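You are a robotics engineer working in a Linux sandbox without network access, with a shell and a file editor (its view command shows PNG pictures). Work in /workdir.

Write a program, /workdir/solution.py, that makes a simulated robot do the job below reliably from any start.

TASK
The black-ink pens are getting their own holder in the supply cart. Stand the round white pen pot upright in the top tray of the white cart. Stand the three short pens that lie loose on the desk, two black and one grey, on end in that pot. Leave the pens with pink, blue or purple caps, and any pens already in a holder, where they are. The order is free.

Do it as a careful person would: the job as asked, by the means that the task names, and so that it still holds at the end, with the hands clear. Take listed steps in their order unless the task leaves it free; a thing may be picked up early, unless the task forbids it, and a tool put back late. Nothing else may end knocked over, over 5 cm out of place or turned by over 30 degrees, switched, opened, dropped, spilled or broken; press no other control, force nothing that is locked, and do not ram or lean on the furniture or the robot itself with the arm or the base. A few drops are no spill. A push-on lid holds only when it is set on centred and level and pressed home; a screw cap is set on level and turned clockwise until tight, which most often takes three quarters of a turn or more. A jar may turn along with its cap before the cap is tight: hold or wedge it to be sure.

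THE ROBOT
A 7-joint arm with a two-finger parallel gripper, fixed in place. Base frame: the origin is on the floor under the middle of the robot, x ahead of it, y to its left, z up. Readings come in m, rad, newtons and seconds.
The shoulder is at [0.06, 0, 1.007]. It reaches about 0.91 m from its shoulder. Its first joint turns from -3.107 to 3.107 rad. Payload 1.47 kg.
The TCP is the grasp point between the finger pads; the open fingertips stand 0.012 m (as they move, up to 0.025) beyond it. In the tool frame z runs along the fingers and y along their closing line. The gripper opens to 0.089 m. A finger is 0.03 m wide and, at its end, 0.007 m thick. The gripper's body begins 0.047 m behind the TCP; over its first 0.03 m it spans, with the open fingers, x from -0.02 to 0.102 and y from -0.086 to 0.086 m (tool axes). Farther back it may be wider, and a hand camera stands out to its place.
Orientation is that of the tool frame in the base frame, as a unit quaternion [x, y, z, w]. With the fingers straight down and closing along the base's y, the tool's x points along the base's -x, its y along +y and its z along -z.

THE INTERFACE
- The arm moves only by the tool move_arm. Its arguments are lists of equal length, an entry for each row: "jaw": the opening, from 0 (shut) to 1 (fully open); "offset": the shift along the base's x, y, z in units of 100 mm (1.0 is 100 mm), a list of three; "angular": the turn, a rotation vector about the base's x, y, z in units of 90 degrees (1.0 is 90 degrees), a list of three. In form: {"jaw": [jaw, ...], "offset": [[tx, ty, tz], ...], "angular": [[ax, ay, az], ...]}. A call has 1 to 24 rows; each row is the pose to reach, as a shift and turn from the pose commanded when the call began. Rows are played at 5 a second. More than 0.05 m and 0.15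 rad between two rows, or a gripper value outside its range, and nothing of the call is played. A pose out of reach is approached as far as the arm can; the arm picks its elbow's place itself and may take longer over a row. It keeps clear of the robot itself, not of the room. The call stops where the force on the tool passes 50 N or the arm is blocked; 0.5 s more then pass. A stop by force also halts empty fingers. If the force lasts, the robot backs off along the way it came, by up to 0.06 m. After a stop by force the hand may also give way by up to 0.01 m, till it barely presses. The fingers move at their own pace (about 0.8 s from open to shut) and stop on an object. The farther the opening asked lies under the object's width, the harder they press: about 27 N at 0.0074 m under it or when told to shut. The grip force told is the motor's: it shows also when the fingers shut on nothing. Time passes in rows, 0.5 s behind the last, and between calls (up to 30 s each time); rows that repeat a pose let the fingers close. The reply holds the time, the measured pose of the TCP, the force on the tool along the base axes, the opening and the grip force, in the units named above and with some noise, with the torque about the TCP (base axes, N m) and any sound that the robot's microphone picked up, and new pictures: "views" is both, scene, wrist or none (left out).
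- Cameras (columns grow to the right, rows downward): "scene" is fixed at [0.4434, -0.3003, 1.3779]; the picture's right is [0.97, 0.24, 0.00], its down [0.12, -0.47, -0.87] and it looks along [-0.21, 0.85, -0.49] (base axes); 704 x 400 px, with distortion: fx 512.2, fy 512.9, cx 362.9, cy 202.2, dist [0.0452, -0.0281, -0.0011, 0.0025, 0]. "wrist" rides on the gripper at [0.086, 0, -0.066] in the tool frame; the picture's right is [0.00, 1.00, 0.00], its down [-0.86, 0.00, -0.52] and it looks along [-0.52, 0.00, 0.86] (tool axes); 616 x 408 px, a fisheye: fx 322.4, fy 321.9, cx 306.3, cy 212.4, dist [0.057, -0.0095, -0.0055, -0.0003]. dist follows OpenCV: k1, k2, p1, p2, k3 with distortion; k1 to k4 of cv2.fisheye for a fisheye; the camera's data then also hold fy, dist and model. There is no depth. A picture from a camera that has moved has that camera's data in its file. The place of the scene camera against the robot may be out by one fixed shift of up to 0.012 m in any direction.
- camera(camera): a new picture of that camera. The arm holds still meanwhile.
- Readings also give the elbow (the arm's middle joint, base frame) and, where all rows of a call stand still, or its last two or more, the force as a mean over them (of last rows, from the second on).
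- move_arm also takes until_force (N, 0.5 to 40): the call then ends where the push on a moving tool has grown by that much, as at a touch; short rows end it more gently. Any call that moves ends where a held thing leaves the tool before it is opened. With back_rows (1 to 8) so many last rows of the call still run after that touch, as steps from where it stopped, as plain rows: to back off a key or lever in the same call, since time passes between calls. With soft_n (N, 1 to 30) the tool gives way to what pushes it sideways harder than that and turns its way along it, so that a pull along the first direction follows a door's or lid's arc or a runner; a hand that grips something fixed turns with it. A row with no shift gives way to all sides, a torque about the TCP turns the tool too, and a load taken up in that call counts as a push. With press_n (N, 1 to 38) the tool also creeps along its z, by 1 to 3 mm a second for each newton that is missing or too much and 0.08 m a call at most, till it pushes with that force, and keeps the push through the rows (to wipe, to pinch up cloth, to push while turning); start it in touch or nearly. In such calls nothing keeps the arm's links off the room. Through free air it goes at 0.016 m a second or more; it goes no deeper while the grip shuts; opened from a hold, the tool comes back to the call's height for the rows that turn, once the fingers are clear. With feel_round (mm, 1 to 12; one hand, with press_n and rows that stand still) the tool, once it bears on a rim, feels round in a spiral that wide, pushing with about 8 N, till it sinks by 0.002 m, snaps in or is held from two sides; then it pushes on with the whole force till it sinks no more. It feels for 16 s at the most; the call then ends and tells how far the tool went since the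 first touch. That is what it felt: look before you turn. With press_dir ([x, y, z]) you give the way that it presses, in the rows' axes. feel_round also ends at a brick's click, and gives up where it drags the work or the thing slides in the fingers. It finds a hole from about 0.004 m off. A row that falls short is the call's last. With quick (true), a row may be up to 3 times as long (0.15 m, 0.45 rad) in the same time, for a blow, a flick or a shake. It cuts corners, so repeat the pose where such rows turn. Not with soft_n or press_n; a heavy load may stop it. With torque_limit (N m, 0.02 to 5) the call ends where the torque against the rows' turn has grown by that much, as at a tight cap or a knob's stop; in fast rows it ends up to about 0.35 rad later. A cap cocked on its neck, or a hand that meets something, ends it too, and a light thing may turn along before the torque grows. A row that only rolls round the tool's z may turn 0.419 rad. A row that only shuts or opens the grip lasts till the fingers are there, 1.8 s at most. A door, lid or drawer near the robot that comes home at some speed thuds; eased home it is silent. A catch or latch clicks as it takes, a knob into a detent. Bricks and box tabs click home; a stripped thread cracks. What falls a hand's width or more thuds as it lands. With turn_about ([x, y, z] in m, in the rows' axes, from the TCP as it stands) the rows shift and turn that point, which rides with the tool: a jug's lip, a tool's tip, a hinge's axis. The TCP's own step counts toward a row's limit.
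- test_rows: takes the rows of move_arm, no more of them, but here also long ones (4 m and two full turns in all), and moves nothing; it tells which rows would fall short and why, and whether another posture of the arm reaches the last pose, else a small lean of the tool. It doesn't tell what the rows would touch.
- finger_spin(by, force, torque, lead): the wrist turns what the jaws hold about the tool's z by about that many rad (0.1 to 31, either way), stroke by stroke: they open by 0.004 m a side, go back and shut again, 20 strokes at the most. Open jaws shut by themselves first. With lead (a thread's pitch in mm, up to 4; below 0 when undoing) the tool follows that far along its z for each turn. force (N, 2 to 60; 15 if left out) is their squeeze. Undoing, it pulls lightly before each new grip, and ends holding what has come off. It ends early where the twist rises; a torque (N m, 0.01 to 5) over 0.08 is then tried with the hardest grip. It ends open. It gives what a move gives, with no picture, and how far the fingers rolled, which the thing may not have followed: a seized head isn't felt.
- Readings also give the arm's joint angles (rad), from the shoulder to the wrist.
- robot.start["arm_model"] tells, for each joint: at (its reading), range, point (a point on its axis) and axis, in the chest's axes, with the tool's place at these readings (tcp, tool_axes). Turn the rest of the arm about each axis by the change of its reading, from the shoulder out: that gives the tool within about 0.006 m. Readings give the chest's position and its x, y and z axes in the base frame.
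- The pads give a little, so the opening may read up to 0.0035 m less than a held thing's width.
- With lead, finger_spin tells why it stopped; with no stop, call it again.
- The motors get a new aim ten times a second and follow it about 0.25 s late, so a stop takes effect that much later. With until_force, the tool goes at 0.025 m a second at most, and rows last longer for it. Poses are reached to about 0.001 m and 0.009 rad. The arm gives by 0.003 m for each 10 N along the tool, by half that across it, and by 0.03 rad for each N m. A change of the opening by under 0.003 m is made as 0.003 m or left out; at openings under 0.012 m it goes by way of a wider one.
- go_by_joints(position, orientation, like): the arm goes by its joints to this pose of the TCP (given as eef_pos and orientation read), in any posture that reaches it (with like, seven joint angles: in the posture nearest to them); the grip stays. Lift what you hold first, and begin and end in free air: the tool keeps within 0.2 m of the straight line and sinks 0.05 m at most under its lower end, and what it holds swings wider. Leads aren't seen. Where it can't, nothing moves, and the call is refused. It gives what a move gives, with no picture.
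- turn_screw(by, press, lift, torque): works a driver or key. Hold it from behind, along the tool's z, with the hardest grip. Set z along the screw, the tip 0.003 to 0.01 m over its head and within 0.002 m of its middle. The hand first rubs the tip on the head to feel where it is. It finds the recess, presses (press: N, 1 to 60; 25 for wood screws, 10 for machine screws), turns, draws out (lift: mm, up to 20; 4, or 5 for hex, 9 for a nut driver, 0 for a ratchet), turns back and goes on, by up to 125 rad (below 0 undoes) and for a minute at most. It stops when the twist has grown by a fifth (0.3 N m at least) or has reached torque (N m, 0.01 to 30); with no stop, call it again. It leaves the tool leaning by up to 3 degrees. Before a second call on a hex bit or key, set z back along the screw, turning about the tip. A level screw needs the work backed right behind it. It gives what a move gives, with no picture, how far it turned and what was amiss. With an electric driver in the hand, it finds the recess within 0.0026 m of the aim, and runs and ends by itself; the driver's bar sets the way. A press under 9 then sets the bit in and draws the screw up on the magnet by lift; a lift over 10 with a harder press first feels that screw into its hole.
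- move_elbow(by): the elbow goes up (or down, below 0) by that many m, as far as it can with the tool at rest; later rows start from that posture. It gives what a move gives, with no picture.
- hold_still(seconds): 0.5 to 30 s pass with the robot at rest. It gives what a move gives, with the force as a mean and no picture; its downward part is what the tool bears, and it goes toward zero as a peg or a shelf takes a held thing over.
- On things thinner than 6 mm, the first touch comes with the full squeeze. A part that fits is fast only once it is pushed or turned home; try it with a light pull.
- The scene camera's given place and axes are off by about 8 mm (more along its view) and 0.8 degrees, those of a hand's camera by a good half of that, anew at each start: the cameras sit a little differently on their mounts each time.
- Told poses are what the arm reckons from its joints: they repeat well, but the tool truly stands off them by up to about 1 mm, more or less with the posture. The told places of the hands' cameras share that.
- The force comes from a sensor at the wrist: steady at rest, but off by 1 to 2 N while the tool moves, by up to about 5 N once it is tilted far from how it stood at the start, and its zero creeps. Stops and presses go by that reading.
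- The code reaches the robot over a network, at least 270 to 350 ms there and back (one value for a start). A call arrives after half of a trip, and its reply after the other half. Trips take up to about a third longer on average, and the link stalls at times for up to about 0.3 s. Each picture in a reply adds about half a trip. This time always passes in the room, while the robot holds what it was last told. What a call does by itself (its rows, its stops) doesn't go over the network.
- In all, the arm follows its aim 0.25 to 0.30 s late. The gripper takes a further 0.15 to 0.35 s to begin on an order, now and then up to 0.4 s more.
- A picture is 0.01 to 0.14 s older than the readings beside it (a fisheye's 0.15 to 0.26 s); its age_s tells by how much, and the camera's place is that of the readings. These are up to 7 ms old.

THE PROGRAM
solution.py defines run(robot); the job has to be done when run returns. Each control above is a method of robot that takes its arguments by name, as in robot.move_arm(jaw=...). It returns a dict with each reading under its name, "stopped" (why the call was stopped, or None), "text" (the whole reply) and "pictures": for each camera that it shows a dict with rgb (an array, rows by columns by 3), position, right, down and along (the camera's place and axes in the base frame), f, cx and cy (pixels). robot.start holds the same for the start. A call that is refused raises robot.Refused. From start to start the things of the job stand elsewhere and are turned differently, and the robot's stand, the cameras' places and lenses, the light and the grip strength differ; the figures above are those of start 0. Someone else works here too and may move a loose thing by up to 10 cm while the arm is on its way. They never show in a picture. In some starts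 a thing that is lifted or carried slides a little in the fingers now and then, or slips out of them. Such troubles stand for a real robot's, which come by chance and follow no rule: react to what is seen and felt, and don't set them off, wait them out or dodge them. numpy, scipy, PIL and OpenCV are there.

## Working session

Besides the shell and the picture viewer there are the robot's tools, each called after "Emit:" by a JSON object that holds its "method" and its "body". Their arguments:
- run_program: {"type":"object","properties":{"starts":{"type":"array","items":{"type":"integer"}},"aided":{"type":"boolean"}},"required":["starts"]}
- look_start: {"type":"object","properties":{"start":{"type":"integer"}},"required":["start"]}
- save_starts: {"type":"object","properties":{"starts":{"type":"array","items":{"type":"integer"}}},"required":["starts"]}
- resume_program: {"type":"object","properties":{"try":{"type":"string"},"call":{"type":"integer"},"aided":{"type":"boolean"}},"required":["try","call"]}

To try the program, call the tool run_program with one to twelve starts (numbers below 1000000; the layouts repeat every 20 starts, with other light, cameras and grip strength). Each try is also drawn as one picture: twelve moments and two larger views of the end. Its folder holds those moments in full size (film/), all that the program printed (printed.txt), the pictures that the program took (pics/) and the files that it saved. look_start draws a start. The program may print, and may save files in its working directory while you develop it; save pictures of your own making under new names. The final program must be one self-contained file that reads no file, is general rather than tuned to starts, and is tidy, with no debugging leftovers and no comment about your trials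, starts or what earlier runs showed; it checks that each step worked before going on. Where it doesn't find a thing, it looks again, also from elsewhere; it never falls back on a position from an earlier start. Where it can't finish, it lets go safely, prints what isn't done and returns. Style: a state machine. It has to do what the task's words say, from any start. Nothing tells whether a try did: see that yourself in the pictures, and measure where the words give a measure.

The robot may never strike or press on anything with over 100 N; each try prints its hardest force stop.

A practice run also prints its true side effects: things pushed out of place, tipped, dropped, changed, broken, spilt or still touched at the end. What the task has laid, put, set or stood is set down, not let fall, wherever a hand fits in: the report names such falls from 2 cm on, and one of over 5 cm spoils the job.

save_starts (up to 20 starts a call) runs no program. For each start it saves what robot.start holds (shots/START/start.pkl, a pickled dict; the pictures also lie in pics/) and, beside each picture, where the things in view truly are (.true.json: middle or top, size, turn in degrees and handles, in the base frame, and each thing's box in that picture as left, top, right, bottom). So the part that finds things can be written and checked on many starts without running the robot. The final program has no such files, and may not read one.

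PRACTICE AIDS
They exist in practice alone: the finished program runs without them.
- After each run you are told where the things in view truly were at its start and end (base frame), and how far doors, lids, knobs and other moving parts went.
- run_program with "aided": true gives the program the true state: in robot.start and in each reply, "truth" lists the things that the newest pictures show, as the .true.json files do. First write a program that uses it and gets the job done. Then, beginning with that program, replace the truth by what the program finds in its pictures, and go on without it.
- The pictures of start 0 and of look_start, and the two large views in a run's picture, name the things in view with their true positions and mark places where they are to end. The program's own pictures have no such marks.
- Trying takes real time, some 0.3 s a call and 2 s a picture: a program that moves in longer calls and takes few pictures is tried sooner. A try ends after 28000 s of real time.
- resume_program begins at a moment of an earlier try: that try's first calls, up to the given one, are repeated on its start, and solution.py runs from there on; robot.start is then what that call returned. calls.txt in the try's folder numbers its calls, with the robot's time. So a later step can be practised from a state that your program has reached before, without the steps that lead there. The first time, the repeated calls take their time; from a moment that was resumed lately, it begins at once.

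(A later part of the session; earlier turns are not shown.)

View /tmp/m.png

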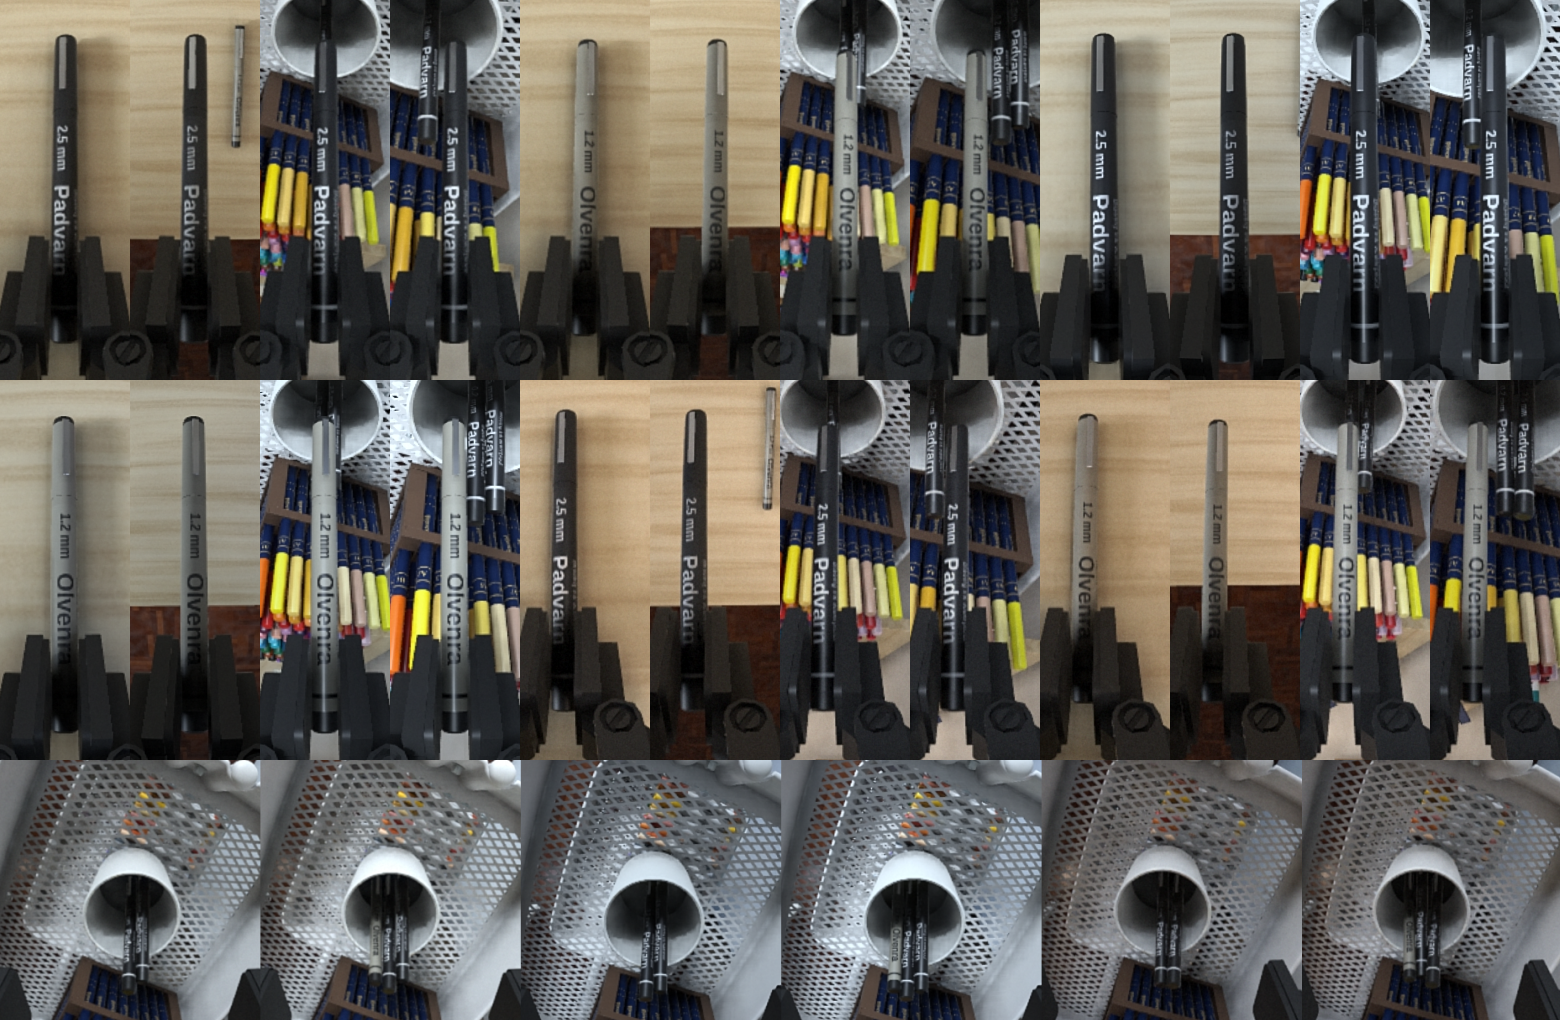

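```bash
cd /workdir; ls -la . dev runs; cat solution.py
```

```text
.:
total 40
drwxr-xr-x  7 agent agent  4096 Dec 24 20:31 .
drwxr-xr-x 22 root  root   4096 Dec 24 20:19 ..
drwxr-xr-x  2 agent agent  4096 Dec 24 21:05 dev
drwxr-xr-x  2 agent agent  4096 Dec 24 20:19 pics
drwxr-xr-x 16 agent agent  4096 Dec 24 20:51 runs
drwxr-xr-x 22 agent agent  4096 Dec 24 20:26 shots
-rw-r--r--  1 agent agent 10845 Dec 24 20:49 solution.py
drwxr-xr-x  3 agent agent  4096 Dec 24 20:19 start0

dev:
total 64
drwxr-xr-x 2 agent agent  4096 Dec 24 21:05 .
drwxr-xr-x 7 agent agent  4096 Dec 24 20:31 ..
-rw-r--r-- 1 agent agent  2602 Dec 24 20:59 calib.py
-rw-r--r-- 1 agent agent   791 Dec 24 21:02 h.py
-rw-r--r-- 1 agent agent  2293 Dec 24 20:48 kin.py
-rw-r--r-- 1 agent agent   667 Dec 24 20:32 mont.py
-rw-r--r-- 1 agent agent  2713 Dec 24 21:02 part_const.py
-rw-r--r-- 1 agent agent 10450 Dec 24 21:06 part_vision.py
-rw-r--r-- 1 agent agent   463 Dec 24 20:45 showlog.py
-rw-r--r-- 1 agent agent   959 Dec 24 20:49 slips.py
-rw-r--r-- 1 agent agent  1407 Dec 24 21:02 t1.py
-rw-r--r-- 1 agent agent  1682 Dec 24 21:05 t2.py
-rw-r--r-- 1 agent agent   654 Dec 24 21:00 t_tray.py
-rw-r--r-- 1 agent agent  2280 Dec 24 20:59 vis.py

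runs:
total 64
drwxr-xr-x 16 agent agent 4096 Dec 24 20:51 .
drwxr-xr-x  7 agent agent 4096 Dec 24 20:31 ..
drwxr-xr-x  4 agent agent 4096 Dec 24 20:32 002_start0
drwxr-xr-x  4 agent agent 4096 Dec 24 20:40 003_start0
drwxr-xr-x  4 agent agent 4096 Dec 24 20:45 004_start1
drwxr-xr-x  4 agent agent 4096 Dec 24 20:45 004_start17
drwxr-xr-x  4 agent agent 4096 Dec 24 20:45 004_start2
drwxr-xr-x  4 agent agent 4096 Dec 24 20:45 004_start5
drwxr-xr-x  4 agent agent 4096 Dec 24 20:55 005_start0
drwxr-xr-x  4 agent agent 4096 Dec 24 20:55 005_start3
drwxr-xr-x  4 agent agent 4096 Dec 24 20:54 005_start4
drwxr-xr-x  4 agent agent 4096 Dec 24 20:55 005_start5
drwxr-xr-x  4 agent agent 4096 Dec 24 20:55 005_start6
drwxr-xr-x  4 agent agent 4096 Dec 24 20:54 005_start7
drwxr-xr-x  4 agent agent 4096 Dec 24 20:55 005_start8
drwxr-xr-x  4 agent agent 4096 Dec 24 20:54 005_start9
import numpy as np, pickle
from scipy.spatial.transform import Rotation as Rot
UP=np.array([0,0,1.]); D=np.radians
SH=np.array([0.06,0,1.007])
def wrap(a): return (a+np.pi)%(2*np.pi)-np.pi
def dirv(a): return np.array([np.cos(a),np.sin(a),0])
def azim(p): return np.arctan2(p[1],p[0]-0.06)
def hand(heading,tilt):
    h=dirv(heading)
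    x=np.cos(tilt)*h+np.sin(tilt)*UP; z=np.sin(tilt)*h-np.cos(tilt)*UP
    return np.column_stack([x,np.cross(z,x),z])
LOG=[]
OUT=open('out.txt','w')
def print(*a): OUT.write(' '.join(map(str,a))+'\n'); OUT.flush()
import cv2
class Kinematics:
    def __init__(self,start):
        m=start['arm_model']; chest=np.array(start['chest position'])
        self.at=np.array(m['at']); self.low,self.high=np.array(m['range']).T
        self.points=np.array(m['point'])+chest; self.axes=np.array(m['axis'])
        self.tcp=np.array(m['tcp'])+chest; self.frame=Rot.from_quat(start['orientation']).as_matrix()
    def forward(self,q):
        R,t=np.eye(3),np.zeros(3); pts=[];axs=[]
        for p,a,d in zip(self.points,self.axes,q-self.at):
            pts.append(R@p+t); axs.append(R@a)
            Q=cv2.Rodrigues(a*d)[0]; t=t+R@(p-Q@p); R=R@Q
        tcp=R@self.tcp+t; axs=np.array(axs)
        return tcp,R@self.frame,np.vstack([np.cross(axs,tcp-np.array(pts)).T,axs.T])
    def solve(self,p,R,seed,hold=0.0):
        q=np.array(seed,float)
        for i in range(60):
            tcp,F,J=self.forward(q)
            e=np.r_[p-tcp,0.3*cv2.Rodrigues(R@F.T)[0].ravel(),0.1*(hold-q[2])]
            if np.linalg.norm(e)<5e-4: return q
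            J=np.vstack([J[:3],0.3*J[3:],0.1*np.eye(7)[2]])
            dq=np.linalg.solve(J.T@J+1e-4*np.eye(7),J.T@e)
            q=q+dq*min(1,0.4/np.abs(dq).max())
        return None
class Arm:
    def __init__(s,robot):
        s.r=robot; s.last=robot.start; s.jaw=1.0; s.sync(); s.truth=robot.start['truth']; s.K=Kinematics(robot.start)
    def sync(s):
        s.p=np.array(s.last['eef_pos']); s.R=Rot.from_quat(s.last['orientation']).as_matrix()
    def follow(s,poses,tag='',**kw):
        for i in range(0,len(poses),24):
            ch=poses[i:i+24]; p,R=s.p,s.R
            s.last=s.r.move_arm(jaw=[s.jaw]*len(ch),offset=[((q-p)*10).tolist() for q,_ in ch],angular=[(Rot.from_matrix(Q@R.T).as_rotvec()/(np.pi/2)).tolist() for _,Q in ch],**kw)
            L=s.last; e=np.array(L['eef_pos'])-ch[-1][0]
            extra={k:v for k,v in L.items() if k not in('text','truth','pictures','t','eef_pos','orientation','force','torque','opening','grip_force','joint angles','elbow','chest position','chest axes','mean force',"joints allow a turn about the tool's z of") and v is not None}
            print(tag,L['t'],L['eef_pos'],'e',(e*1000).round(1),'F',L.get('mean force',L['force']),'op',L['opening'],L['grip_force'],np.round(L['joint angles'],2),str(L['stopped'] or '')[:60],L.get('heard',''))
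            if L['stopped'] or np.linalg.norm(e)>0.005:
                s.sync(); return False
            s.p,s.R=ch[-1]
        return True
    def angles(s):
        y=s.R[:,1]; return np.arctan2(y[1],y[0])+np.pi/2, np.arctan2(s.R[2,0],-s.R[2,2])
    def go(s,p,hd,t,step=0.035,**kw):
        h0,t0=s.angles(); a0,a1=azim(s.p),azim(p)
        h0=a0+wrap(h0-a0); hd=a1+wrap(hd-a1)
        n=int(max(np.linalg.norm(p-s.p)/step,np.hypot(hd-h0,t-t0)/0.11,1))+1
        return s.follow([(s.p+(p-s.p)*k/n,hand(h0+(hd-h0)*k/n,t0+(t-t0)*k/n)) for k in range(1,n+1)]+[(p,hand(hd,t))],**kw)
    def posture(s,p,hd,t):
        az=azim(p); rel=wrap(hd-az); r=np.linalg.norm((p-SH)[:2]); mid=polar(az,np.clip(r,0.5,0.6),p[2])
        q=s.K.solve(mid,hand(az+rel,0),[az,0.4,0,1.6,0,1.2,-rel])
        return None if q is None else s.K.solve(p,hand(hd,t),q)
    def jump(s,p,hd,t):
        q=s.posture(p,hd,t)
        s.last=s.r.go_by_joints(position=p.tolist(),orientation=Rot.from_matrix(hand(hd,t)).as_quat().tolist(),like=q.tolist())
        s.sync(); print('jump',s.last['t'],s.p-p,q.round(2),s.last['joint angles'],s.last['stopped'])
    def swing(s,p,hd,t,step=0.03,**kw):
        h0,t0=s.angles(); a0,a1=azim(s.p),azim(p)
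        A=np.array([a0,np.linalg.norm((s.p-SH)[:2]),s.p[2],wrap(h0-a0),t0]); B=np.array([a1,np.linalg.norm((p-SH)[:2]),p[2],wrap(hd-a1),t]); d=B-A
        n=int(max(np.linalg.norm([d[0]*max(A[1],B[1]),d[1],d[2]])/step,np.hypot(d[0]+d[3],d[4])/0.11,1))+1
        return s.follow([(polar(*v[:3]),hand(v[0]+v[3],v[4])) for v in [A+d*min(k,n)/n for k in range(1,n+2)]],**kw)
    def shift(s,d,step=0.02,**kw):
        n=int(np.ceil(np.linalg.norm(d)/step))
        return s.follow([(s.p+d*k/n,s.R) for k in range(1,n+1)],**kw)
    def grip(s,j,n=3,**kw):
        s.jaw=j; return s.follow([(s.p,s.R)]*n,**kw)
    def look(s,tag):
        r=s.r.camera(camera='wrist'); s.truth=r['truth']
        LOG.append(dict(tag=tag,pic=r['pictures']['wrist'],truth=r['truth'],read={k:v for k,v in s.last.items() if k not in('truth','pictures')}))
        Rm=Rot.from_quat(s.last['orientation']).as_matrix()
        for x in s.truth:
            if x['name'] in('pen pot','drawing pen','fineliner'):
                rel=(np.array(x['centre'])-s.last['eef_pos'])@Rm
                if np.linalg.norm(rel)<0.1: print('    see',tag,x['name'],x['centre'],x['yaw'],x['tilt'],'tool',(rel*1000).round(1))
    def get(s,*names): return [x for x in s.truth if x['name'] in names]
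def polar(az,r,z): return np.array([0.06+r*np.cos(az),r*np.sin(az),z])
def run(robot):
    try: job(robot)
    finally: pickle.dump(LOG,open('log.pkl','wb'))

def job(robot):
    a=Arm(robot)
    tray=a.get('cart top tray')[0]; pot=np.array(a.get('pen pot')[0]['centre'])
    ty=D(tray['yaw']); spot=np.array(tray['top'])-0.07*dirv(ty)
    az0=azim(a.p)
    for az in az0+D(35)*np.array([-2,-1,0,1,2]):
        if ty-D(0)<az<ty+D(125):
            a.swing(polar(az,0.5,1.15),az,D(42),step=0.04,tag='survey'); a.look('survey')
    az=azim(spot)
    a.swing(polar(az,0.55,1.10),az,D(31),tag='survey'); a.look('tray')
    az=azim(pot)
    a.swing(polar(az,0.6,1.10),az,D(42),tag='survey'); a.look('desk')
    for attempt in range(4):
        for k in range(3):
            pot=np.array(a.get('pen pot')[0]['centre']); az=azim(pot)
            if a.get('pen pot')[0]['tilt']>10: print('POT DOWN'); return
            for t in D([20,28,36,44,52,60]):
                g=pot+UP*(0.049-(0.042-0.041*np.sin(t))/np.cos(t))
                q=a.posture(g+UP*0.15,az,t)
                if q is not None and q[3]>0.8: break
            z=hand(az,t)[:,2]
            a.go(g-z*0.06+UP*0.02,az,t,tag='prepot'); a.look('prepot')
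            if np.linalg.norm(np.array(a.get('pen pot')[0]['centre'])-pot)<0.003: break
            print('POT MOVED',pot,a.get('pen pot')[0]['centre'])
        a.go(g,az,t,step=0.01,tag='atpot'); a.look('atpot')
        if np.linalg.norm(np.array(a.get('pen pot')[0]['centre'])-pot)>0.004:
            print('POT MOVED LATE'); a.shift(-z*0.06+UP*0.02); continue
        a.grip(0,tag='grip'); a.look('potgrip')
        a.shift(UP*0.04,step=0.01,tag='lift'); a.look('potlift')
        if a.last['opening']<0.06: print('LOST POT'); a.grip(1); a.look('lost'); continue
        a.shift(UP*(1.0-a.p[2]),tag='lift'); a.look('potup')
        if a.last['opening']<0.06: print('LOST POT'); a.grip(1); a.look('lost'); continue
        h=azim(spot)
        ok=a.swing(np.array([spot[0],spot[1],a.p[2]]),h,t,step=0.03,tag='carry'); a.look('potcarry')
        if a.last['opening']<0.06: print('LOST POT'); a.grip(1); a.look('lost'); return
        break
    hang=a.p[2]-(a.get('pen pot')[0]['centre'][2]-0.049)
    a.shift(UP*(0.692+hang+0.015-a.p[2]),tag='down'); a.look('potdown')
    a.shift(-UP*0.04,step=0.002,until_force=3,tag='touch')
    a.grip(1,tag='open'); a.look('potset')
    a.shift(-a.R[:,2]*0.06+UP*0.02,step=0.015,tag='back'); a.look('potback')
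    a.shift(UP*0.2,step=0.035,tag='up')
    spot=np.array(a.get('pen pot')[0]['centre'])
    done=0; T0=D(45)
    for attempt in range(5):
        az=azim(np.array(tray['top'])+0.53*dirv(ty)-0.2*dirv(ty+np.pi/2))
        a.jump(polar(az,0.55,1.05),az,D(35)); a.look('pens')
        pens=[x for x in a.get('drawing pen','fineliner') if 70<x['tilt']<110 and x['centre'][2]>0.75]
        if not pens: break
        pen=pens[0]
        a.jaw=0.36
        for k in range(3):
            c=np.array(pen['centre']); hd=D(pen['yaw']+90)
            if abs(wrap(hd-azim(c)))>np.pi/2: hd+=np.pi
            g=c-dirv(hd)*(0.062-0.018+0.0067); g[2]=0.76+0.028
            if k==0: a.jump(g+UP*0.13-dirv(hd)*0.01,hd,T0)
            a.go(g+UP*0.05-dirv(hd)*0.01,hd,T0,tag='prepen'); a.look('prepen')
            pen=min(a.get('drawing pen','fineliner'),key=lambda x:np.linalg.norm(x['centre']-c))
            if np.linalg.norm(pen['centre']-c)<0.003: break
            print('PEN MOVED',c,pen['centre'],pen['yaw'])
        a.jaw=0.28
        a.go(g+UP*0.006,hd,T0,step=0.015,tag='low')
        a.shift(-UP*0.014,step=0.001,until_force=3,tag='touch')
        a.shift(UP*0.0008,tag='ease')
        a.grip(0,tag='grip'); a.look('pengrip')
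        a.shift(UP*0.04,step=0.01,tag='lift'); a.look('penlift')
        if a.last['opening']<0.004: print('LOST PEN'); a.grip(1); a.look('lost'); continue
        a.swing(polar(azim(a.p),np.clip(np.linalg.norm((a.p-SH)[:2]),0.56,0.62),1.05),hd,D(5),tag='lift'); a.look('penup')
        if a.last['opening']<0.004: print('LOST PEN'); a.grip(1); a.look('lost'); continue
        h=azim(spot)+D(100); t=D(-28); R=hand(h,t)
        pd=np.array([np.cos(T0),0,np.sin(T0)])
        tip=np.array([-0.015,0,0.0245])+np.array([np.sin(T0),0,-np.cos(T0)])*0.0045+pd*0.122
        rim=np.array([spot[0],spot[1],0.79])
        view=rim+UP*0.07+dirv(h)*0.04-R@tip
        a.swing(np.array([view[0],view[1],a.p[2]]),h,t,step=0.035,tag='carry')
        if a.last['opening']<0.004: print('LOST PEN'); a.grip(1); a.look('lost'); continue
        a.go(view,h,t,step=0.02,tag='hover'); a.look('penhover')
        if a.last['opening']<0.004: print('LOST PEN'); a.grip(1); a.look('lost'); continue
        side=R[:,1]*[0,0.016,-0.016][done]
        a.go(rim+UP*0.01+side+dirv(h)*0.003-R@tip,h,t,step=0.015,tag='entry'); a.look('penentry')
        goal=np.array([spot[0],spot[1],0.699])+dirv(h)*0.015+side
        a.go(goal+UP*0.012-R@tip,h,t,step=0.005,tag='in',until_force=2.5)
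        if not a.last['stopped']: a.shift(-UP*0.03,step=0.0015,until_force=2.5,tag='touch')
        print('   tip z',(a.p+a.R@tip)[2]); a.look('penin')
        if (a.p+a.R@tip)[2]>0.77: print('BLOCKED'); return
        a.grip(0.3,tag='open')
        a.shift(UP*0.08,step=0.02,tag='up'); a.jaw=1
        a.go(rim+UP*0.13+dirv(h)*0.02,h,D(5),step=0.02,tag='up'); a.look('penafter')
        a.shift(UP*0.12,step=0.03,tag='up')
        done+=1
        if done==3: break
    print('END',[(x['name'],x['centre'],x['tilt']) for x in a.get('pen pot','drawing pen','fineliner')])
```

```bash
cd /workdir/dev; cat part_const.py; cat part_vision.py
```

```text
"""Stand the white pen pot in the cart's top tray, then stand the three short pens in it.

Things are found with the wrist camera, in top-down maps of the planes they lie in.
A hand pose is a TCP position, a heading (the way the camera side faces) and a tilt
(0 with the fingers straight down, positive when they point along the heading).
"""
from collections import namedtuple

import cv2
import numpy as np
from scipy import ndimage
from scipy.spatial.transform import Rotation

deg = np.radians
UP = np.array([0.0, 0.0, 1.0])
SHOULDER = np.array([0.06, 0.0, 1.007])

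# The furniture and the things (m). Heights are confirmed by touch before they matter.
DESK_Z = 0.76
TRAY_FLOOR_Z = 0.692
TRAY_RIM_Z = 0.792
TRAY_HALF = np.array([0.208, 0.148])
TRAY_CORNER = 0.05
POT_RADIUS = 0.041
POT_HEIGHT = 0.098
POT_BASE = 0.006
PEN_RADIUS = 0.0055
PEN_LENGTH = 0.138
PEN_COUNT = 3

Pen = namedtuple("Pen", "centre angle length")
Tray = namedtuple("Tray", "centre angle score")


# ---------------------------------------------------------------- geometry

def wrap(angle):
    return (angle + np.pi) % (2 * np.pi) - np.pi


def towards(angle):
    """The level unit vector(s) at this angle from the base's x."""
    return np.stack([np.cos(angle), np.sin(angle), np.zeros_like(angle)], -1)


def turn_z(angle):
    return Rotation.from_euler("z", angle).as_matrix()


def at_height(point, z):
    return np.array([point[0], point[1], z])


def gap(a, b):
    """Level distance between points."""
    return np.linalg.norm(np.subtract(a, b)[..., :2], axis=-1)


def azimuth(point):
    return np.arctan2(point[1] - SHOULDER[1], point[0] - SHOULDER[0])


def polar(angle, radius, z):
    return at_height(SHOULDER + radius * towards(angle), z)


def ring(count):
    return towards(np.arange(count) * 2 * np.pi / count)


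def steps(half, step):
    count = int(round(half / step))
    return np.arange(-count, count + 1) * step


def lattice(xs, ys, zs=(0.0,)):
    """All points with these coordinates, as an array [y, x, z, 3]."""
    return np.stack(np.meshgrid(xs, ys, zs), -1)


def sheet(xs, ys):
    return lattice(xs, ys)[:, :, 0]


def climb(score, start, stages):
    """Coarse-to-fine grid search in three numbers; a stage is (half widths, step sizes)."""
    best = np.array(start, float)
    for halves, sizes in stages:
        trials = best + lattice(*map(steps, halves, sizes)).reshape(-1, 3)
        scores = score(trials)
        best = trials[scores.argmax()]
    return best, scores.max()


def hand_frame(heading, tilt):
    ahead = towards(heading)
    x = np.cos(tilt) * ahead + np.sin(tilt) * UP
    z = np.sin(tilt) * ahead - np.cos(tilt) * UP
    return np.column_stack([x, np.cross(z, x), z])


# ---------------------------------------------------------------- vision

class View:
    """A wrist picture with its camera and the tool's pose."""

    def __init__(self, picture, tcp, frame, mount_error):
        self.rgb = picture["rgb"].astype(np.float32)
        self.tcp, self.frame = tcp, frame
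        self.origin = np.array(picture["position"]) + frame @ mount_error
        self.axes = np.array([picture["right"], picture["down"], picture["along"]])
        self.focal = np.array([picture["f"], picture["fy"]])
        self.middle = np.array([picture["cx"], picture["cy"]])
        self.lens = [*picture["dist"][::-1], 1.0]

    def sample(self, image, points):
        """The image's values where these base-frame points show; NaN outside the picture."""
        local = (points - self.origin) @ self.axes.T
        off_axis = np.maximum(np.hypot(local[..., 0], local[..., 1]), 1e-9)
        angle = np.minimum(np.arctan2(off_axis, local[..., 2]), 1.5)
        scale = angle * np.polyval(self.lens, angle ** 2) / off_axis
        pixels = (local[..., :2] * scale[..., None] * self.focal + self.middle).astype(np.float32)
        pixels = pixels.reshape(len(points), -1, 2)
        values = cv2.remap(image, pixels[..., 0], pixels[..., 1], cv2.INTER_LINEAR,
                           borderMode=cv2.BORDER_CONSTANT, borderValue=(np.nan,) * 3)
        return values.reshape(points.shape[:-1] + image.shape[2:])

    def colour(self, blur=0.7):
        """Log colour, in which a change of light or colour cast is only an offset."""
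        return np.log(cv2.GaussianBlur(self.rgb, (0, 0), blur) + 8)

    def whiteness(self, blur=0.7):
        """The blue channel, where white stands out most from wood."""
        return np.ascontiguousarray(self.colour(blur)[..., 2])

    def footprint(self, z, cell):
        """A grid of points on the level plane z under the middle of the picture."""
        height = self.origin[2] - z
        centre = self.origin + self.axes[2] * height / max(-self.axes[2, 2], 0.7)
        span = steps(1.15 * height, cell)
        return sheet(span, span) + at_height(centre, z)


def match(field, cell, points, weights, angles):
    """Best score and turn of a template of weighted points at each cell of a map."""
    half = int(np.linalg.norm(points, axis=1).max() / cell) + 2
    best = np.full(field.shape, -np.inf, np.float32)
    turn = np.zeros(field.shape)
    for angle in angles:
        column, row, _ = (np.round(points @ turn_z(angle).T / cell).astype(int) + half).T
        kernel = np.zeros((2 * half + 1, 2 * half + 1), np.float32)
        np.add.at(kernel, (row, column), weights)
        score = cv2.filter2D(field, -1, kernel, borderType=cv2.BORDER_CONSTANT)
        turn[score > best] = angle
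        best = np.maximum(best, score)
    return best, turn


def peaks(score, floor, spacing, count):
    rows, columns = np.nonzero((score == ndimage.maximum_filter(score, spacing)) & (score > floor))
    return sorted(zip(rows, columns), key=lambda cell: -score[cell])[:count]


def match_rim(view, z, cell, width, band, angles):
    """Scores a bright rim, given as inner, middle and outer outlines, all over the plane z."""
    grid = view.footprint(z, cell)
    around = view.whiteness(0.7 + width * view.focal[0] / (view.origin[2] - z))
    ridges = np.nan_to_num(np.tanh(view.sample(view.whiteness() - around, grid) / 0.08))
    weights = np.repeat([-0.25, 0.5, -0.25], band.shape[1]) / band.shape[1]
    return (grid, *match(ridges, cell, band.reshape(-1, 3), weights, angles))


def rim_contrast(view, image, bands):
    """Per outline point, -1 to 1: how much brighter a rim is than both its sides."""
    inner, middle, outer = np.moveaxis(view.sample(image, bands), 1, 0)
    return np.nan_to_num(np.tanh((middle - inner) / 0.25) + np.tanh((middle - outer) / 0.25)) / 2


FINGER_EDGES = [  # from, to, outward: the outline of an open finger, in tool axes
    ((0.017, 0.0515, -0.0022), (0.017, 0.0515, 0.0068), (0, 1, 0)),
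    ((0.017, 0.0474, 0.0098), (0.017, 0.0505, 0.0098), (1, 0, 0)),
    ((0.0122, 0.0444, 0.0102), (-0.0098, 0.0444, 0.0102), (0, -1, 0)),
    ((-0.0126, 0.0444, 0.0058), (-0.0126, 0.0444, -0.0222), (0, -1, 0)),
]


def mount_error(views):
    """How far the camera sits from its told place (tool axes), from the open fingers' outline.

    The fingers stay dark in every picture while the background changes, so they
    stand out in the brightest-of-all composite.
    """
    view = views[0]
    composite = np.max([other.colour(0.8).mean(2) for other in views], 0)
    edge = np.concatenate([np.linspace(a, b, 8) for a, b, _ in FINGER_EDGES])
    outward = 0.0004 * np.repeat([normal for _, _, normal in FINGER_EDGES], 8, 0)
    sides = np.stack([edge + outward, edge - outward])
    sides = np.concatenate([sides, sides * [1, -1, 1]], 1)

    def score(errors):
        points = (sides - errors[:, None, None]) @ view.frame.T + view.tcp
        outside, inside = np.moveaxis(view.sample(composite, points), 1, 0)
        return np.nan_to_num(outside - inside).mean(1)

    return climb(score, np.zeros(3), [((0.015, 0.015, 0.024), [0.0015] * 3),
                                      ([0.003] * 3, [0.0005] * 3), ([0.0006] * 3, [0.0002] * 3)])


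POT_BAND = np.array([0.0366, 0.0395, 0.0424])[:, None, None] * ring(64)


def fit_pot(view, guess, rise=0.0):
    """The rim's centre near a guess, and its score; its height is free within +-rise."""
    image = view.whiteness(0.6)

    def score(centres):
        return rim_contrast(view, image, centres[:, None, None] + POT_BAND).mean(1)

    return climb(score, guess, [((0.006, 0.006, rise), (0.001, 0.001, 0.002)),
                                ((0.0015, 0.0015, min(rise, 0.003)), (0.0003, 0.0003, 0.0005))])


def find_pot(view, floor_z):
    """The rim's centre of the pot standing at this level, and its score."""
    grid, score, _ = match_rim(view, floor_z + POT_HEIGHT, 0.0015, 0.003, POT_BAND, [0.0])
    fits = [fit_pot(view, grid[cell]) for cell in peaks(score, 0.05, 9, 5)]
    return max(fits, key=lambda fit: fit[1], default=(None, 0.0))


def tray_outline(margin):
    """Points round the tray's rim, moved outward by margin, in the tray's axes."""
    box = TRAY_HALF - TRAY_CORNER
    points = []
    for quarter, corner in enumerate(box * [[1, 1], [-1, 1], [-1, -1], [1, -1]]):
        arc = towards((quarter + np.linspace(0, 1, 7)) * np.pi / 2)
        points.extend([*corner, 0] + (TRAY_CORNER + margin) * arc)
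        side = towards((quarter + 2) * np.pi / 2)
        points.extend(points[-1] + np.arange(0.01, 2 * box[quarter % 2], 0.01)[:, None] * side)
    return np.array(points)


TRAY_BAND = np.array([tray_outline(margin) for margin in (-0.01, 0.0, 0.01)])


def find_tray(view):
    grid, score, turn = match_rim(view, TRAY_RIM_Z, 0.004, 0.01, TRAY_BAND, deg(np.arange(0, 180, 3)))
    image = view.whiteness(1.0)

    def fit(poses):
        bands = np.array([TRAY_BAND @ turn_z(a).T + [x, y, TRAY_RIM_Z] for x, y, a in poses])
        return rim_contrast(view, image, bands).mean(1)

    fits = [climb(fit, [*grid[cell][:2], turn[cell]], [((0.006, 0.006, 0.03), (0.002, 0.002, 0.01))])
            for cell in peaks(score, 0.0, 9, 3)]
    pose, best = max(fits, key=lambda fit: fit[1], default=(np.zeros(3), 0.0))
    return Tray(at_height(pose, TRAY_RIM_Z), pose[2], best)


def pen_likeness(contrast):
    """0 to 1 from log colour against the wood: pens are darker and less yellow, shadows only darker."""
    return np.clip((contrast[..., 2] - contrast[..., 0] - 0.12 * contrast.mean(-1)) / 0.22, 0, 1)


def measure_pen(view, centre, angle):
    """Straightens a strip along a candidate; gives the Pen if it is a short, neutral, dark one."""
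    along, across = steps(0.11, 0.001), steps(0.016, 0.0005)
    image = view.colour(0.5)
    core, flanks, middle = abs(across) < 0.003, abs(across) > 0.011, abs(along) < 0.055
    for _ in range(3):
        strip = view.sample(image, centre + sheet(along, across) @ turn_z(angle).T)
        if np.isnan(strip[:, abs(along) < 0.075]).any():
            return None
        contrast = np.nan_to_num(strip - np.median(strip[flanks][:, middle], (0, 1)))
        weight = pen_likeness(contrast)[:, middle] ** 2 * (abs(across) < 0.009)[:, None] + 1e-6
        slope, offset = np.polyfit(along[middle], across @ weight / weight.sum(0), 1)
        profile = ndimage.median_filter(pen_likeness(contrast[core].mean(0)), 5)
        runs, _ = ndimage.label(profile > 0.5 * np.median(profile[middle]))
        body = runs == np.bincount(runs[middle]).argmax()
        first, last = along[body][[0, -1]]
        centre = centre + turn_z(angle) @ [(first + last) / 2, offset, 0]
        angle += np.arctan(slope)
    if not 0.1 < last - first < 0.17:
        return None
    colour = ndimage.uniform_filter1d(contrast[core].mean(0), 9, axis=0)
    beyond = abs(abs(along) - (last - first) / 2 - 0.012) < 0.003
    inside = colour[middle]
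    tint = inside[:, 0] + inside[:, 2] - 2 * inside[:, 1]
    STATS.append((centre, last - first, np.median(profile[middle]), np.median(inside[:, 2] - inside[:, 0]), np.median(inside.mean(1)), abs(tint).max(), np.abs(colour[beyond]).max(), np.abs(colour[beyond] @ [1,-2,1]).max(), pen_likeness(contrast[flanks][:, middle]).mean()))
    return Pen(centre, angle, last - first)
STATS=[]

def find_pens(view):
    """The short black and grey pens that lie on the desk in full view."""
    cell = 0.002
    grid = view.footprint(DESK_Z + PEN_RADIUS, cell)
    top = np.nan_to_num(view.sample(view.rgb, grid)).astype(np.uint8)
    contrast = np.log((cv2.GaussianBlur(top, (3, 3), 0) + 8.0) / (cv2.medianBlur(top, 25) + 8.0))
    body = sheet(steps(0.066, cell), steps(0.002, cell)).reshape(-1, 3)
    flanks = sheet(steps(0.066, cell), [-0.011, 0.011]).reshape(-1, 3)
    ends = sheet([-0.08, -0.076, 0.076, 0.08], [0.0]).reshape(-1, 3)
    weights = np.concatenate([np.full(len(part), share / len(part))
                              for part, share in ((body, 1.0), (flanks, -0.8), (ends, -0.3))])
    score, turn = match(pen_likeness(contrast).astype(np.float32), cell, np.vstack([body, flanks, ends]),
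                        weights, deg(np.arange(0, 180, 4)))
    pens = []
    for spot in peaks(score, 0.25, 7, 16):
        pen = measure_pen(view, grid[spot], turn[spot])
        if pen and all(gap(pen.centre, other.centre) > 0.008 for other in pens):
            pens.append(pen)
    return pens
```

```bash
cd /workdir/dev; cat h.py t1.py t2.py kin.py mont.py showlog.py slips.py
```

```text
import pickle,glob,time,sys
exec(open('/workdir/dev/part_const.py').read()); exec(open('/workdir/dev/part_vision.py').read())
from mont import mont
np.set_printoptions(precision=3,suppress=True,linewidth=170)
def toolpose(e): return np.array(e['read']['eef_pos']),Rotation.from_quat(e['read']['orientation']).as_matrix()
def runs(*pats):
    for d in sorted(sum([glob.glob(f'/workdir/runs/{p}') for p in pats],[])):
        L=pickle.load(open(d+'/log.pkl','rb'))
        E=[e for e in L if e['tag'] in('survey','desk','tray','prepot')][:6]
        err,sc=mount_error([View(e['pic'],*toolpose(e),np.zeros(3)) for e in E])
        for e in L: e['view']=View(e['pic'],*toolpose(e),err)
        yield d.split('/')[-1],L
def things(e,*names): return [x for x in e['truth'] if x['name'] in names]
from h import *
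import collections
A=collections.defaultdict(list); F=collections.defaultdict(list)
for n,L in runs('005_start[3-9]','004_start[12]'):
    tray=[x for e in L for x in things(e,'cart top tray')][0]
    for e in L:
        v=e['view']; tag=e['tag']
        if tag in('survey','desk','tray','prepot','atpot','potback','penhover','penafter','pens'):
            for z in([DESK_Z] if tag in('survey','desk','tray','prepot','atpot','pens') else [TRAY_FLOOR_Z]):
                t0=time.time(); c,s=find_pot(v,z); A['tpot'].append([time.time()-t0])
                p=[x for x in things(e,'pen pot') if abs(x['centre'][2]-0.049-z)<0.01]
                if p and c is not None and gap(c,p[0]['centre'])<0.015: A['pot '+tag].append([*((c-at_height(p[0]['centre'],c[2]))@turn_z(azimuth(c)))[:2]*1000,s])
                else: F['pot '+tag+(' missed' if p else ' absent')].append(round(float(s),2))
        if tag in('survey','desk','tray'):
            t0=time.time(); t=find_tray(v); A['ttray'].append([time.time()-t0])
            if gap(t.centre,tray['top'])<0.03: A['tray '+tag].append([*(t.centre-tray['top'])[:2]*1000,np.degrees(wrap(2*(t.angle-deg(tray['yaw'])))/2),t.score])
            else: F['tray '+tag].append(round(float(t.score),2))
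for k,v in A.items(): print(k,len(v),'mean',np.mean(v,0),'min',np.min(v,0),'max',np.max(v,0))
for k,v in F.items(): print('FALSE',k,sorted(v)[::-1][:10])
from h import *
import collections
T=collections.defaultdict(list); rows=[]; rhs=[]
def addres(v,c,t):
    d=c-v.origin; d=d/d[2]
    J=(np.eye(3)-np.outer(d,UP))@v.frame
    rows.append(J[:2]); rhs.append((t-c)[:2])
nf=0
for n,L in runs('005_start[3-9]','004_start[12]'):
    for e in L:
        v=e['view']; tag=e['tag']
        if tag in('prepot','potback','penafter') and things(e,'pen pot') and n[:3]=='005':
            t=np.array(things(e,'pen pot')[0]['centre'])+[0,0,0.049]; c,s=fit_pot(v,t); addres(v,c,t)
        if tag in('survey','desk','tray','pens','prepen'):
            STATS.clear(); t0=time.time(); find_pens(v); T['time'].append([time.time()-t0])
            tr=[(np.array(x['centre'])+towards(deg(x['yaw']+90))*0.008,x) for x in things(e,'drawing pen','fineliner') if x['tilt']==90 and x['centre'][2]>0.75]
            for c,*st in STATS:
                m=[(t,x) for t,x in tr if gap(t,c)<0.012]
                if m:
                    T[m[0][1]['name']+(' near' if tag in('pens','prepen') else ' far')].append([*((c-m[0][0])@turn_z(deg(m[0][1]['yaw'])))[:2]*1000,*st])
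                    if tag in('prepen',) and gap(c,v.tcp)<0.08: addres(v,c,at_height(m[0][0],c[2]))
                elif 0.115<st[0]<0.16 and st[1]>0.4 and st[5]<0.6 and st[-1]<0.3:
                    nf+=1
                    if nf<25: print('false',n,tag,c[:2],np.array(st))
print('len like chroma dark tint beyond beyondtint flanks')
for k,v in T.items(): print(k,len(v),'\n  mean',np.mean(v,0),'\n  min',np.min(v,0),'\n  max',np.max(v,0))
A=np.vstack(rows); b=np.concatenate(rhs); x=np.linalg.lstsq(A,b,rcond=None)[0]; print('bias',x*1000,'rms',np.std(b)*1000,np.std(b-A@x)*1000,nf)
import numpy as np, pickle
from scipy.spatial.transform import Rotation as Rot
UP=np.array([0,0,1.]); D=np.radians
def wrap(a): return (a+np.pi)%(2*np.pi)-np.pi
def dirv(a): return np.array([np.cos(a),np.sin(a),0])
def azim(p): return np.arctan2(p[1],p[0]-0.06)
def hand(heading,tilt):
    h=dirv(heading)
    x=np.cos(tilt)*h+np.sin(tilt)*UP; z=np.sin(tilt)*h-np.cos(tilt)*UP
    return np.column_stack([x,np.cross(z,x),z])
def polar(az,r,z): return np.array([0.06+r*np.cos(az),r*np.sin(az),z])
import cv2
class Kinematics:
    def __init__(self,start):
        m=start['arm_model']; chest=np.array(start['chest position'])
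        self.at=np.array(m['at']); self.low,self.high=np.array(m['range']).T
        self.points=np.array(m['point'])+chest; self.axes=np.array(m['axis'])
        self.tcp=np.array(m['tcp'])+chest; self.frame=Rot.from_quat(start['orientation']).as_matrix()
    def forward(self,q):
        R,t=np.eye(3),np.zeros(3); pts=[];axs=[]
        for p,a,d in zip(self.points,self.axes,q-self.at):
            pts.append(R@p+t); axs.append(R@a)
            Q=cv2.Rodrigues(a*d)[0]; t=t+R@(p-Q@p); R=R@Q
        tcp=R@self.tcp+t; axs=np.array(axs)
        return tcp,R@self.frame,np.vstack([np.cross(axs,tcp-np.array(pts)).T,axs.T])
    def solve(self,p,R,seed,hold=0.0):
        q=np.array(seed,float)
        for i in range(60):
            tcp,F,J=self.forward(q)
            e=np.r_[p-tcp,0.3*cv2.Rodrigues(R@F.T)[0].ravel(),0.1*(hold-q[2])]
            if np.linalg.norm(e)<5e-4: return q
            J=np.vstack([J[:3],0.3*J[3:],0.1*np.eye(7)[2]])
            dq=np.linalg.solve(J.T@J+1e-4*np.eye(7),J.T@e)
            q=q+dq*min(1,0.4/np.abs(dq).max())
        return None
if __name__=='__main__':
    K=Kinematics(pickle.load(open('/workdir/shots/0/start.pkl','rb')))
    np.set_printoptions(precision=2,suppress=True)
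    for name,t,z,rs,rels in [('pick',45,0.79,[0.45,0.55,0.7,0.8],[0,30,60,90,110]),('place',-25,0.83,[0.55,0.62,0.68],[70,90,110,130])]:
      for r in rs:
        for rel in rels:
            q=np.array([0,0.3,0,1.8,0,1.5,0]); p=polar(0,r,z)
            q=K.solve(polar(0,min(r,0.6),z),hand(0,0),q); q=K.solve(polar(0,min(r,0.6),z),hand(D(rel),0),q+[0,0,0,0,0,0,-D(rel)])
            q=K.solve(p,hand(D(rel),D(t)),q)
            print(name,r,rel,q)
import sys,cv2,numpy as np
def mont(ims,cols,out,scale=1):
    ims=[cv2.imread(i) if isinstance(i,str) else i for i in ims]
    H=max(i.shape[0] for i in ims); W=max(i.shape[1] for i in ims)
    rows=(len(ims)+cols-1)//cols
    M=np.zeros((rows*H,cols*W,3),np.uint8)
    for k,i in enumerate(ims):
        if i.ndim==2: i=cv2.cvtColor(i,cv2.COLOR_GRAY2BGR)
        M[k//cols*H:k//cols*H+i.shape[0],k%cols*W:k%cols*W+i.shape[1]]=i
    if scale!=1: M=cv2.resize(M,None,fx=scale,fy=scale,interpolation=cv2.INTER_AREA if scale<1 else cv2.INTER_CUBIC)
    cv2.imwrite(out,M)
if __name__=='__main__':
    mont(sys.argv[3:],int(sys.argv[1]),'/tmp/m.png',float(sys.argv[2]))
import sys,pickle,cv2
sys.path.insert(0,'/workdir/dev')
from mont import mont
d,cols,sc=sys.argv[1],int(sys.argv[2]),float(sys.argv[3])
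L=pickle.load(open(f'/workdir/runs/{d}/log.pkl','rb'))
ims=[]
for a in sys.argv[4:]:
    t,_,k=a.partition(':')
    c=[e for e in L if e['tag']==t]
    for e in (c if k=='' else [c[int(k)]]):
        im=e['pic']['rgb'][...,::-1].copy(); cv2.putText(im,t,(5,15),0,0.5,(0,255,0),1); ims.append(im)
mont(ims,cols,'/tmp/m.png',sc)
import sys,re,glob,numpy as np
for d in sorted(sum([glob.glob(f'/workdir/runs/{a}*') for a in sys.argv[1:]],[])):
    print('==',d.split('/')[-1]); prev=None
    for l in open(d+'/out.txt'):
        m=re.match(r'\s+see (\w+) ([a-z ]+) \[(.*?)\] (\S+) (\S+) tool \[(.*)\]',l)
        if m:
            tag=m[1]; v=np.array(m[6].split(),float)
            if tag.startswith('pot')!=(m[2]=='pen pot'): continue
            if tag in('potgrip','pengrip'):
                if abs(v[1])<5: prev=v
            elif tag in('potlift','potup','potcarry','potdown','penlift','penup','penhover','penentry') and prev is not None and abs(v[1])<8:
                if np.linalg.norm(v-prev)>2.5: print('  slide',tag,m[2],(v-prev).round(1),'tilt',m[5])
                prev=v
        elif re.search('LOST|MOVED|left the|thud|BLOCKED|DOWN|END',l): print(' ',re.sub(r' e \[.*\] (?=\S|$)',' ',l.strip())[:210])
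        elif 'tip z' in l: print('  tipz',l.split()[-1][:5],end='')
```

```bash
cd /workdir/dev; python showlog.py 005_start4 3 0.8 tray desk prepot:-1 potgrip potup potcarry potdown potback pens:0 prepen:0 pengrip:0 penup:0 && cp /tmp/m.png /tmp/a.png; python showlog.py 005_start4 3 0.8 penhover penentry penafter && cp /tmp/m.png /tmp/b.png
```

```text
(no output)
```

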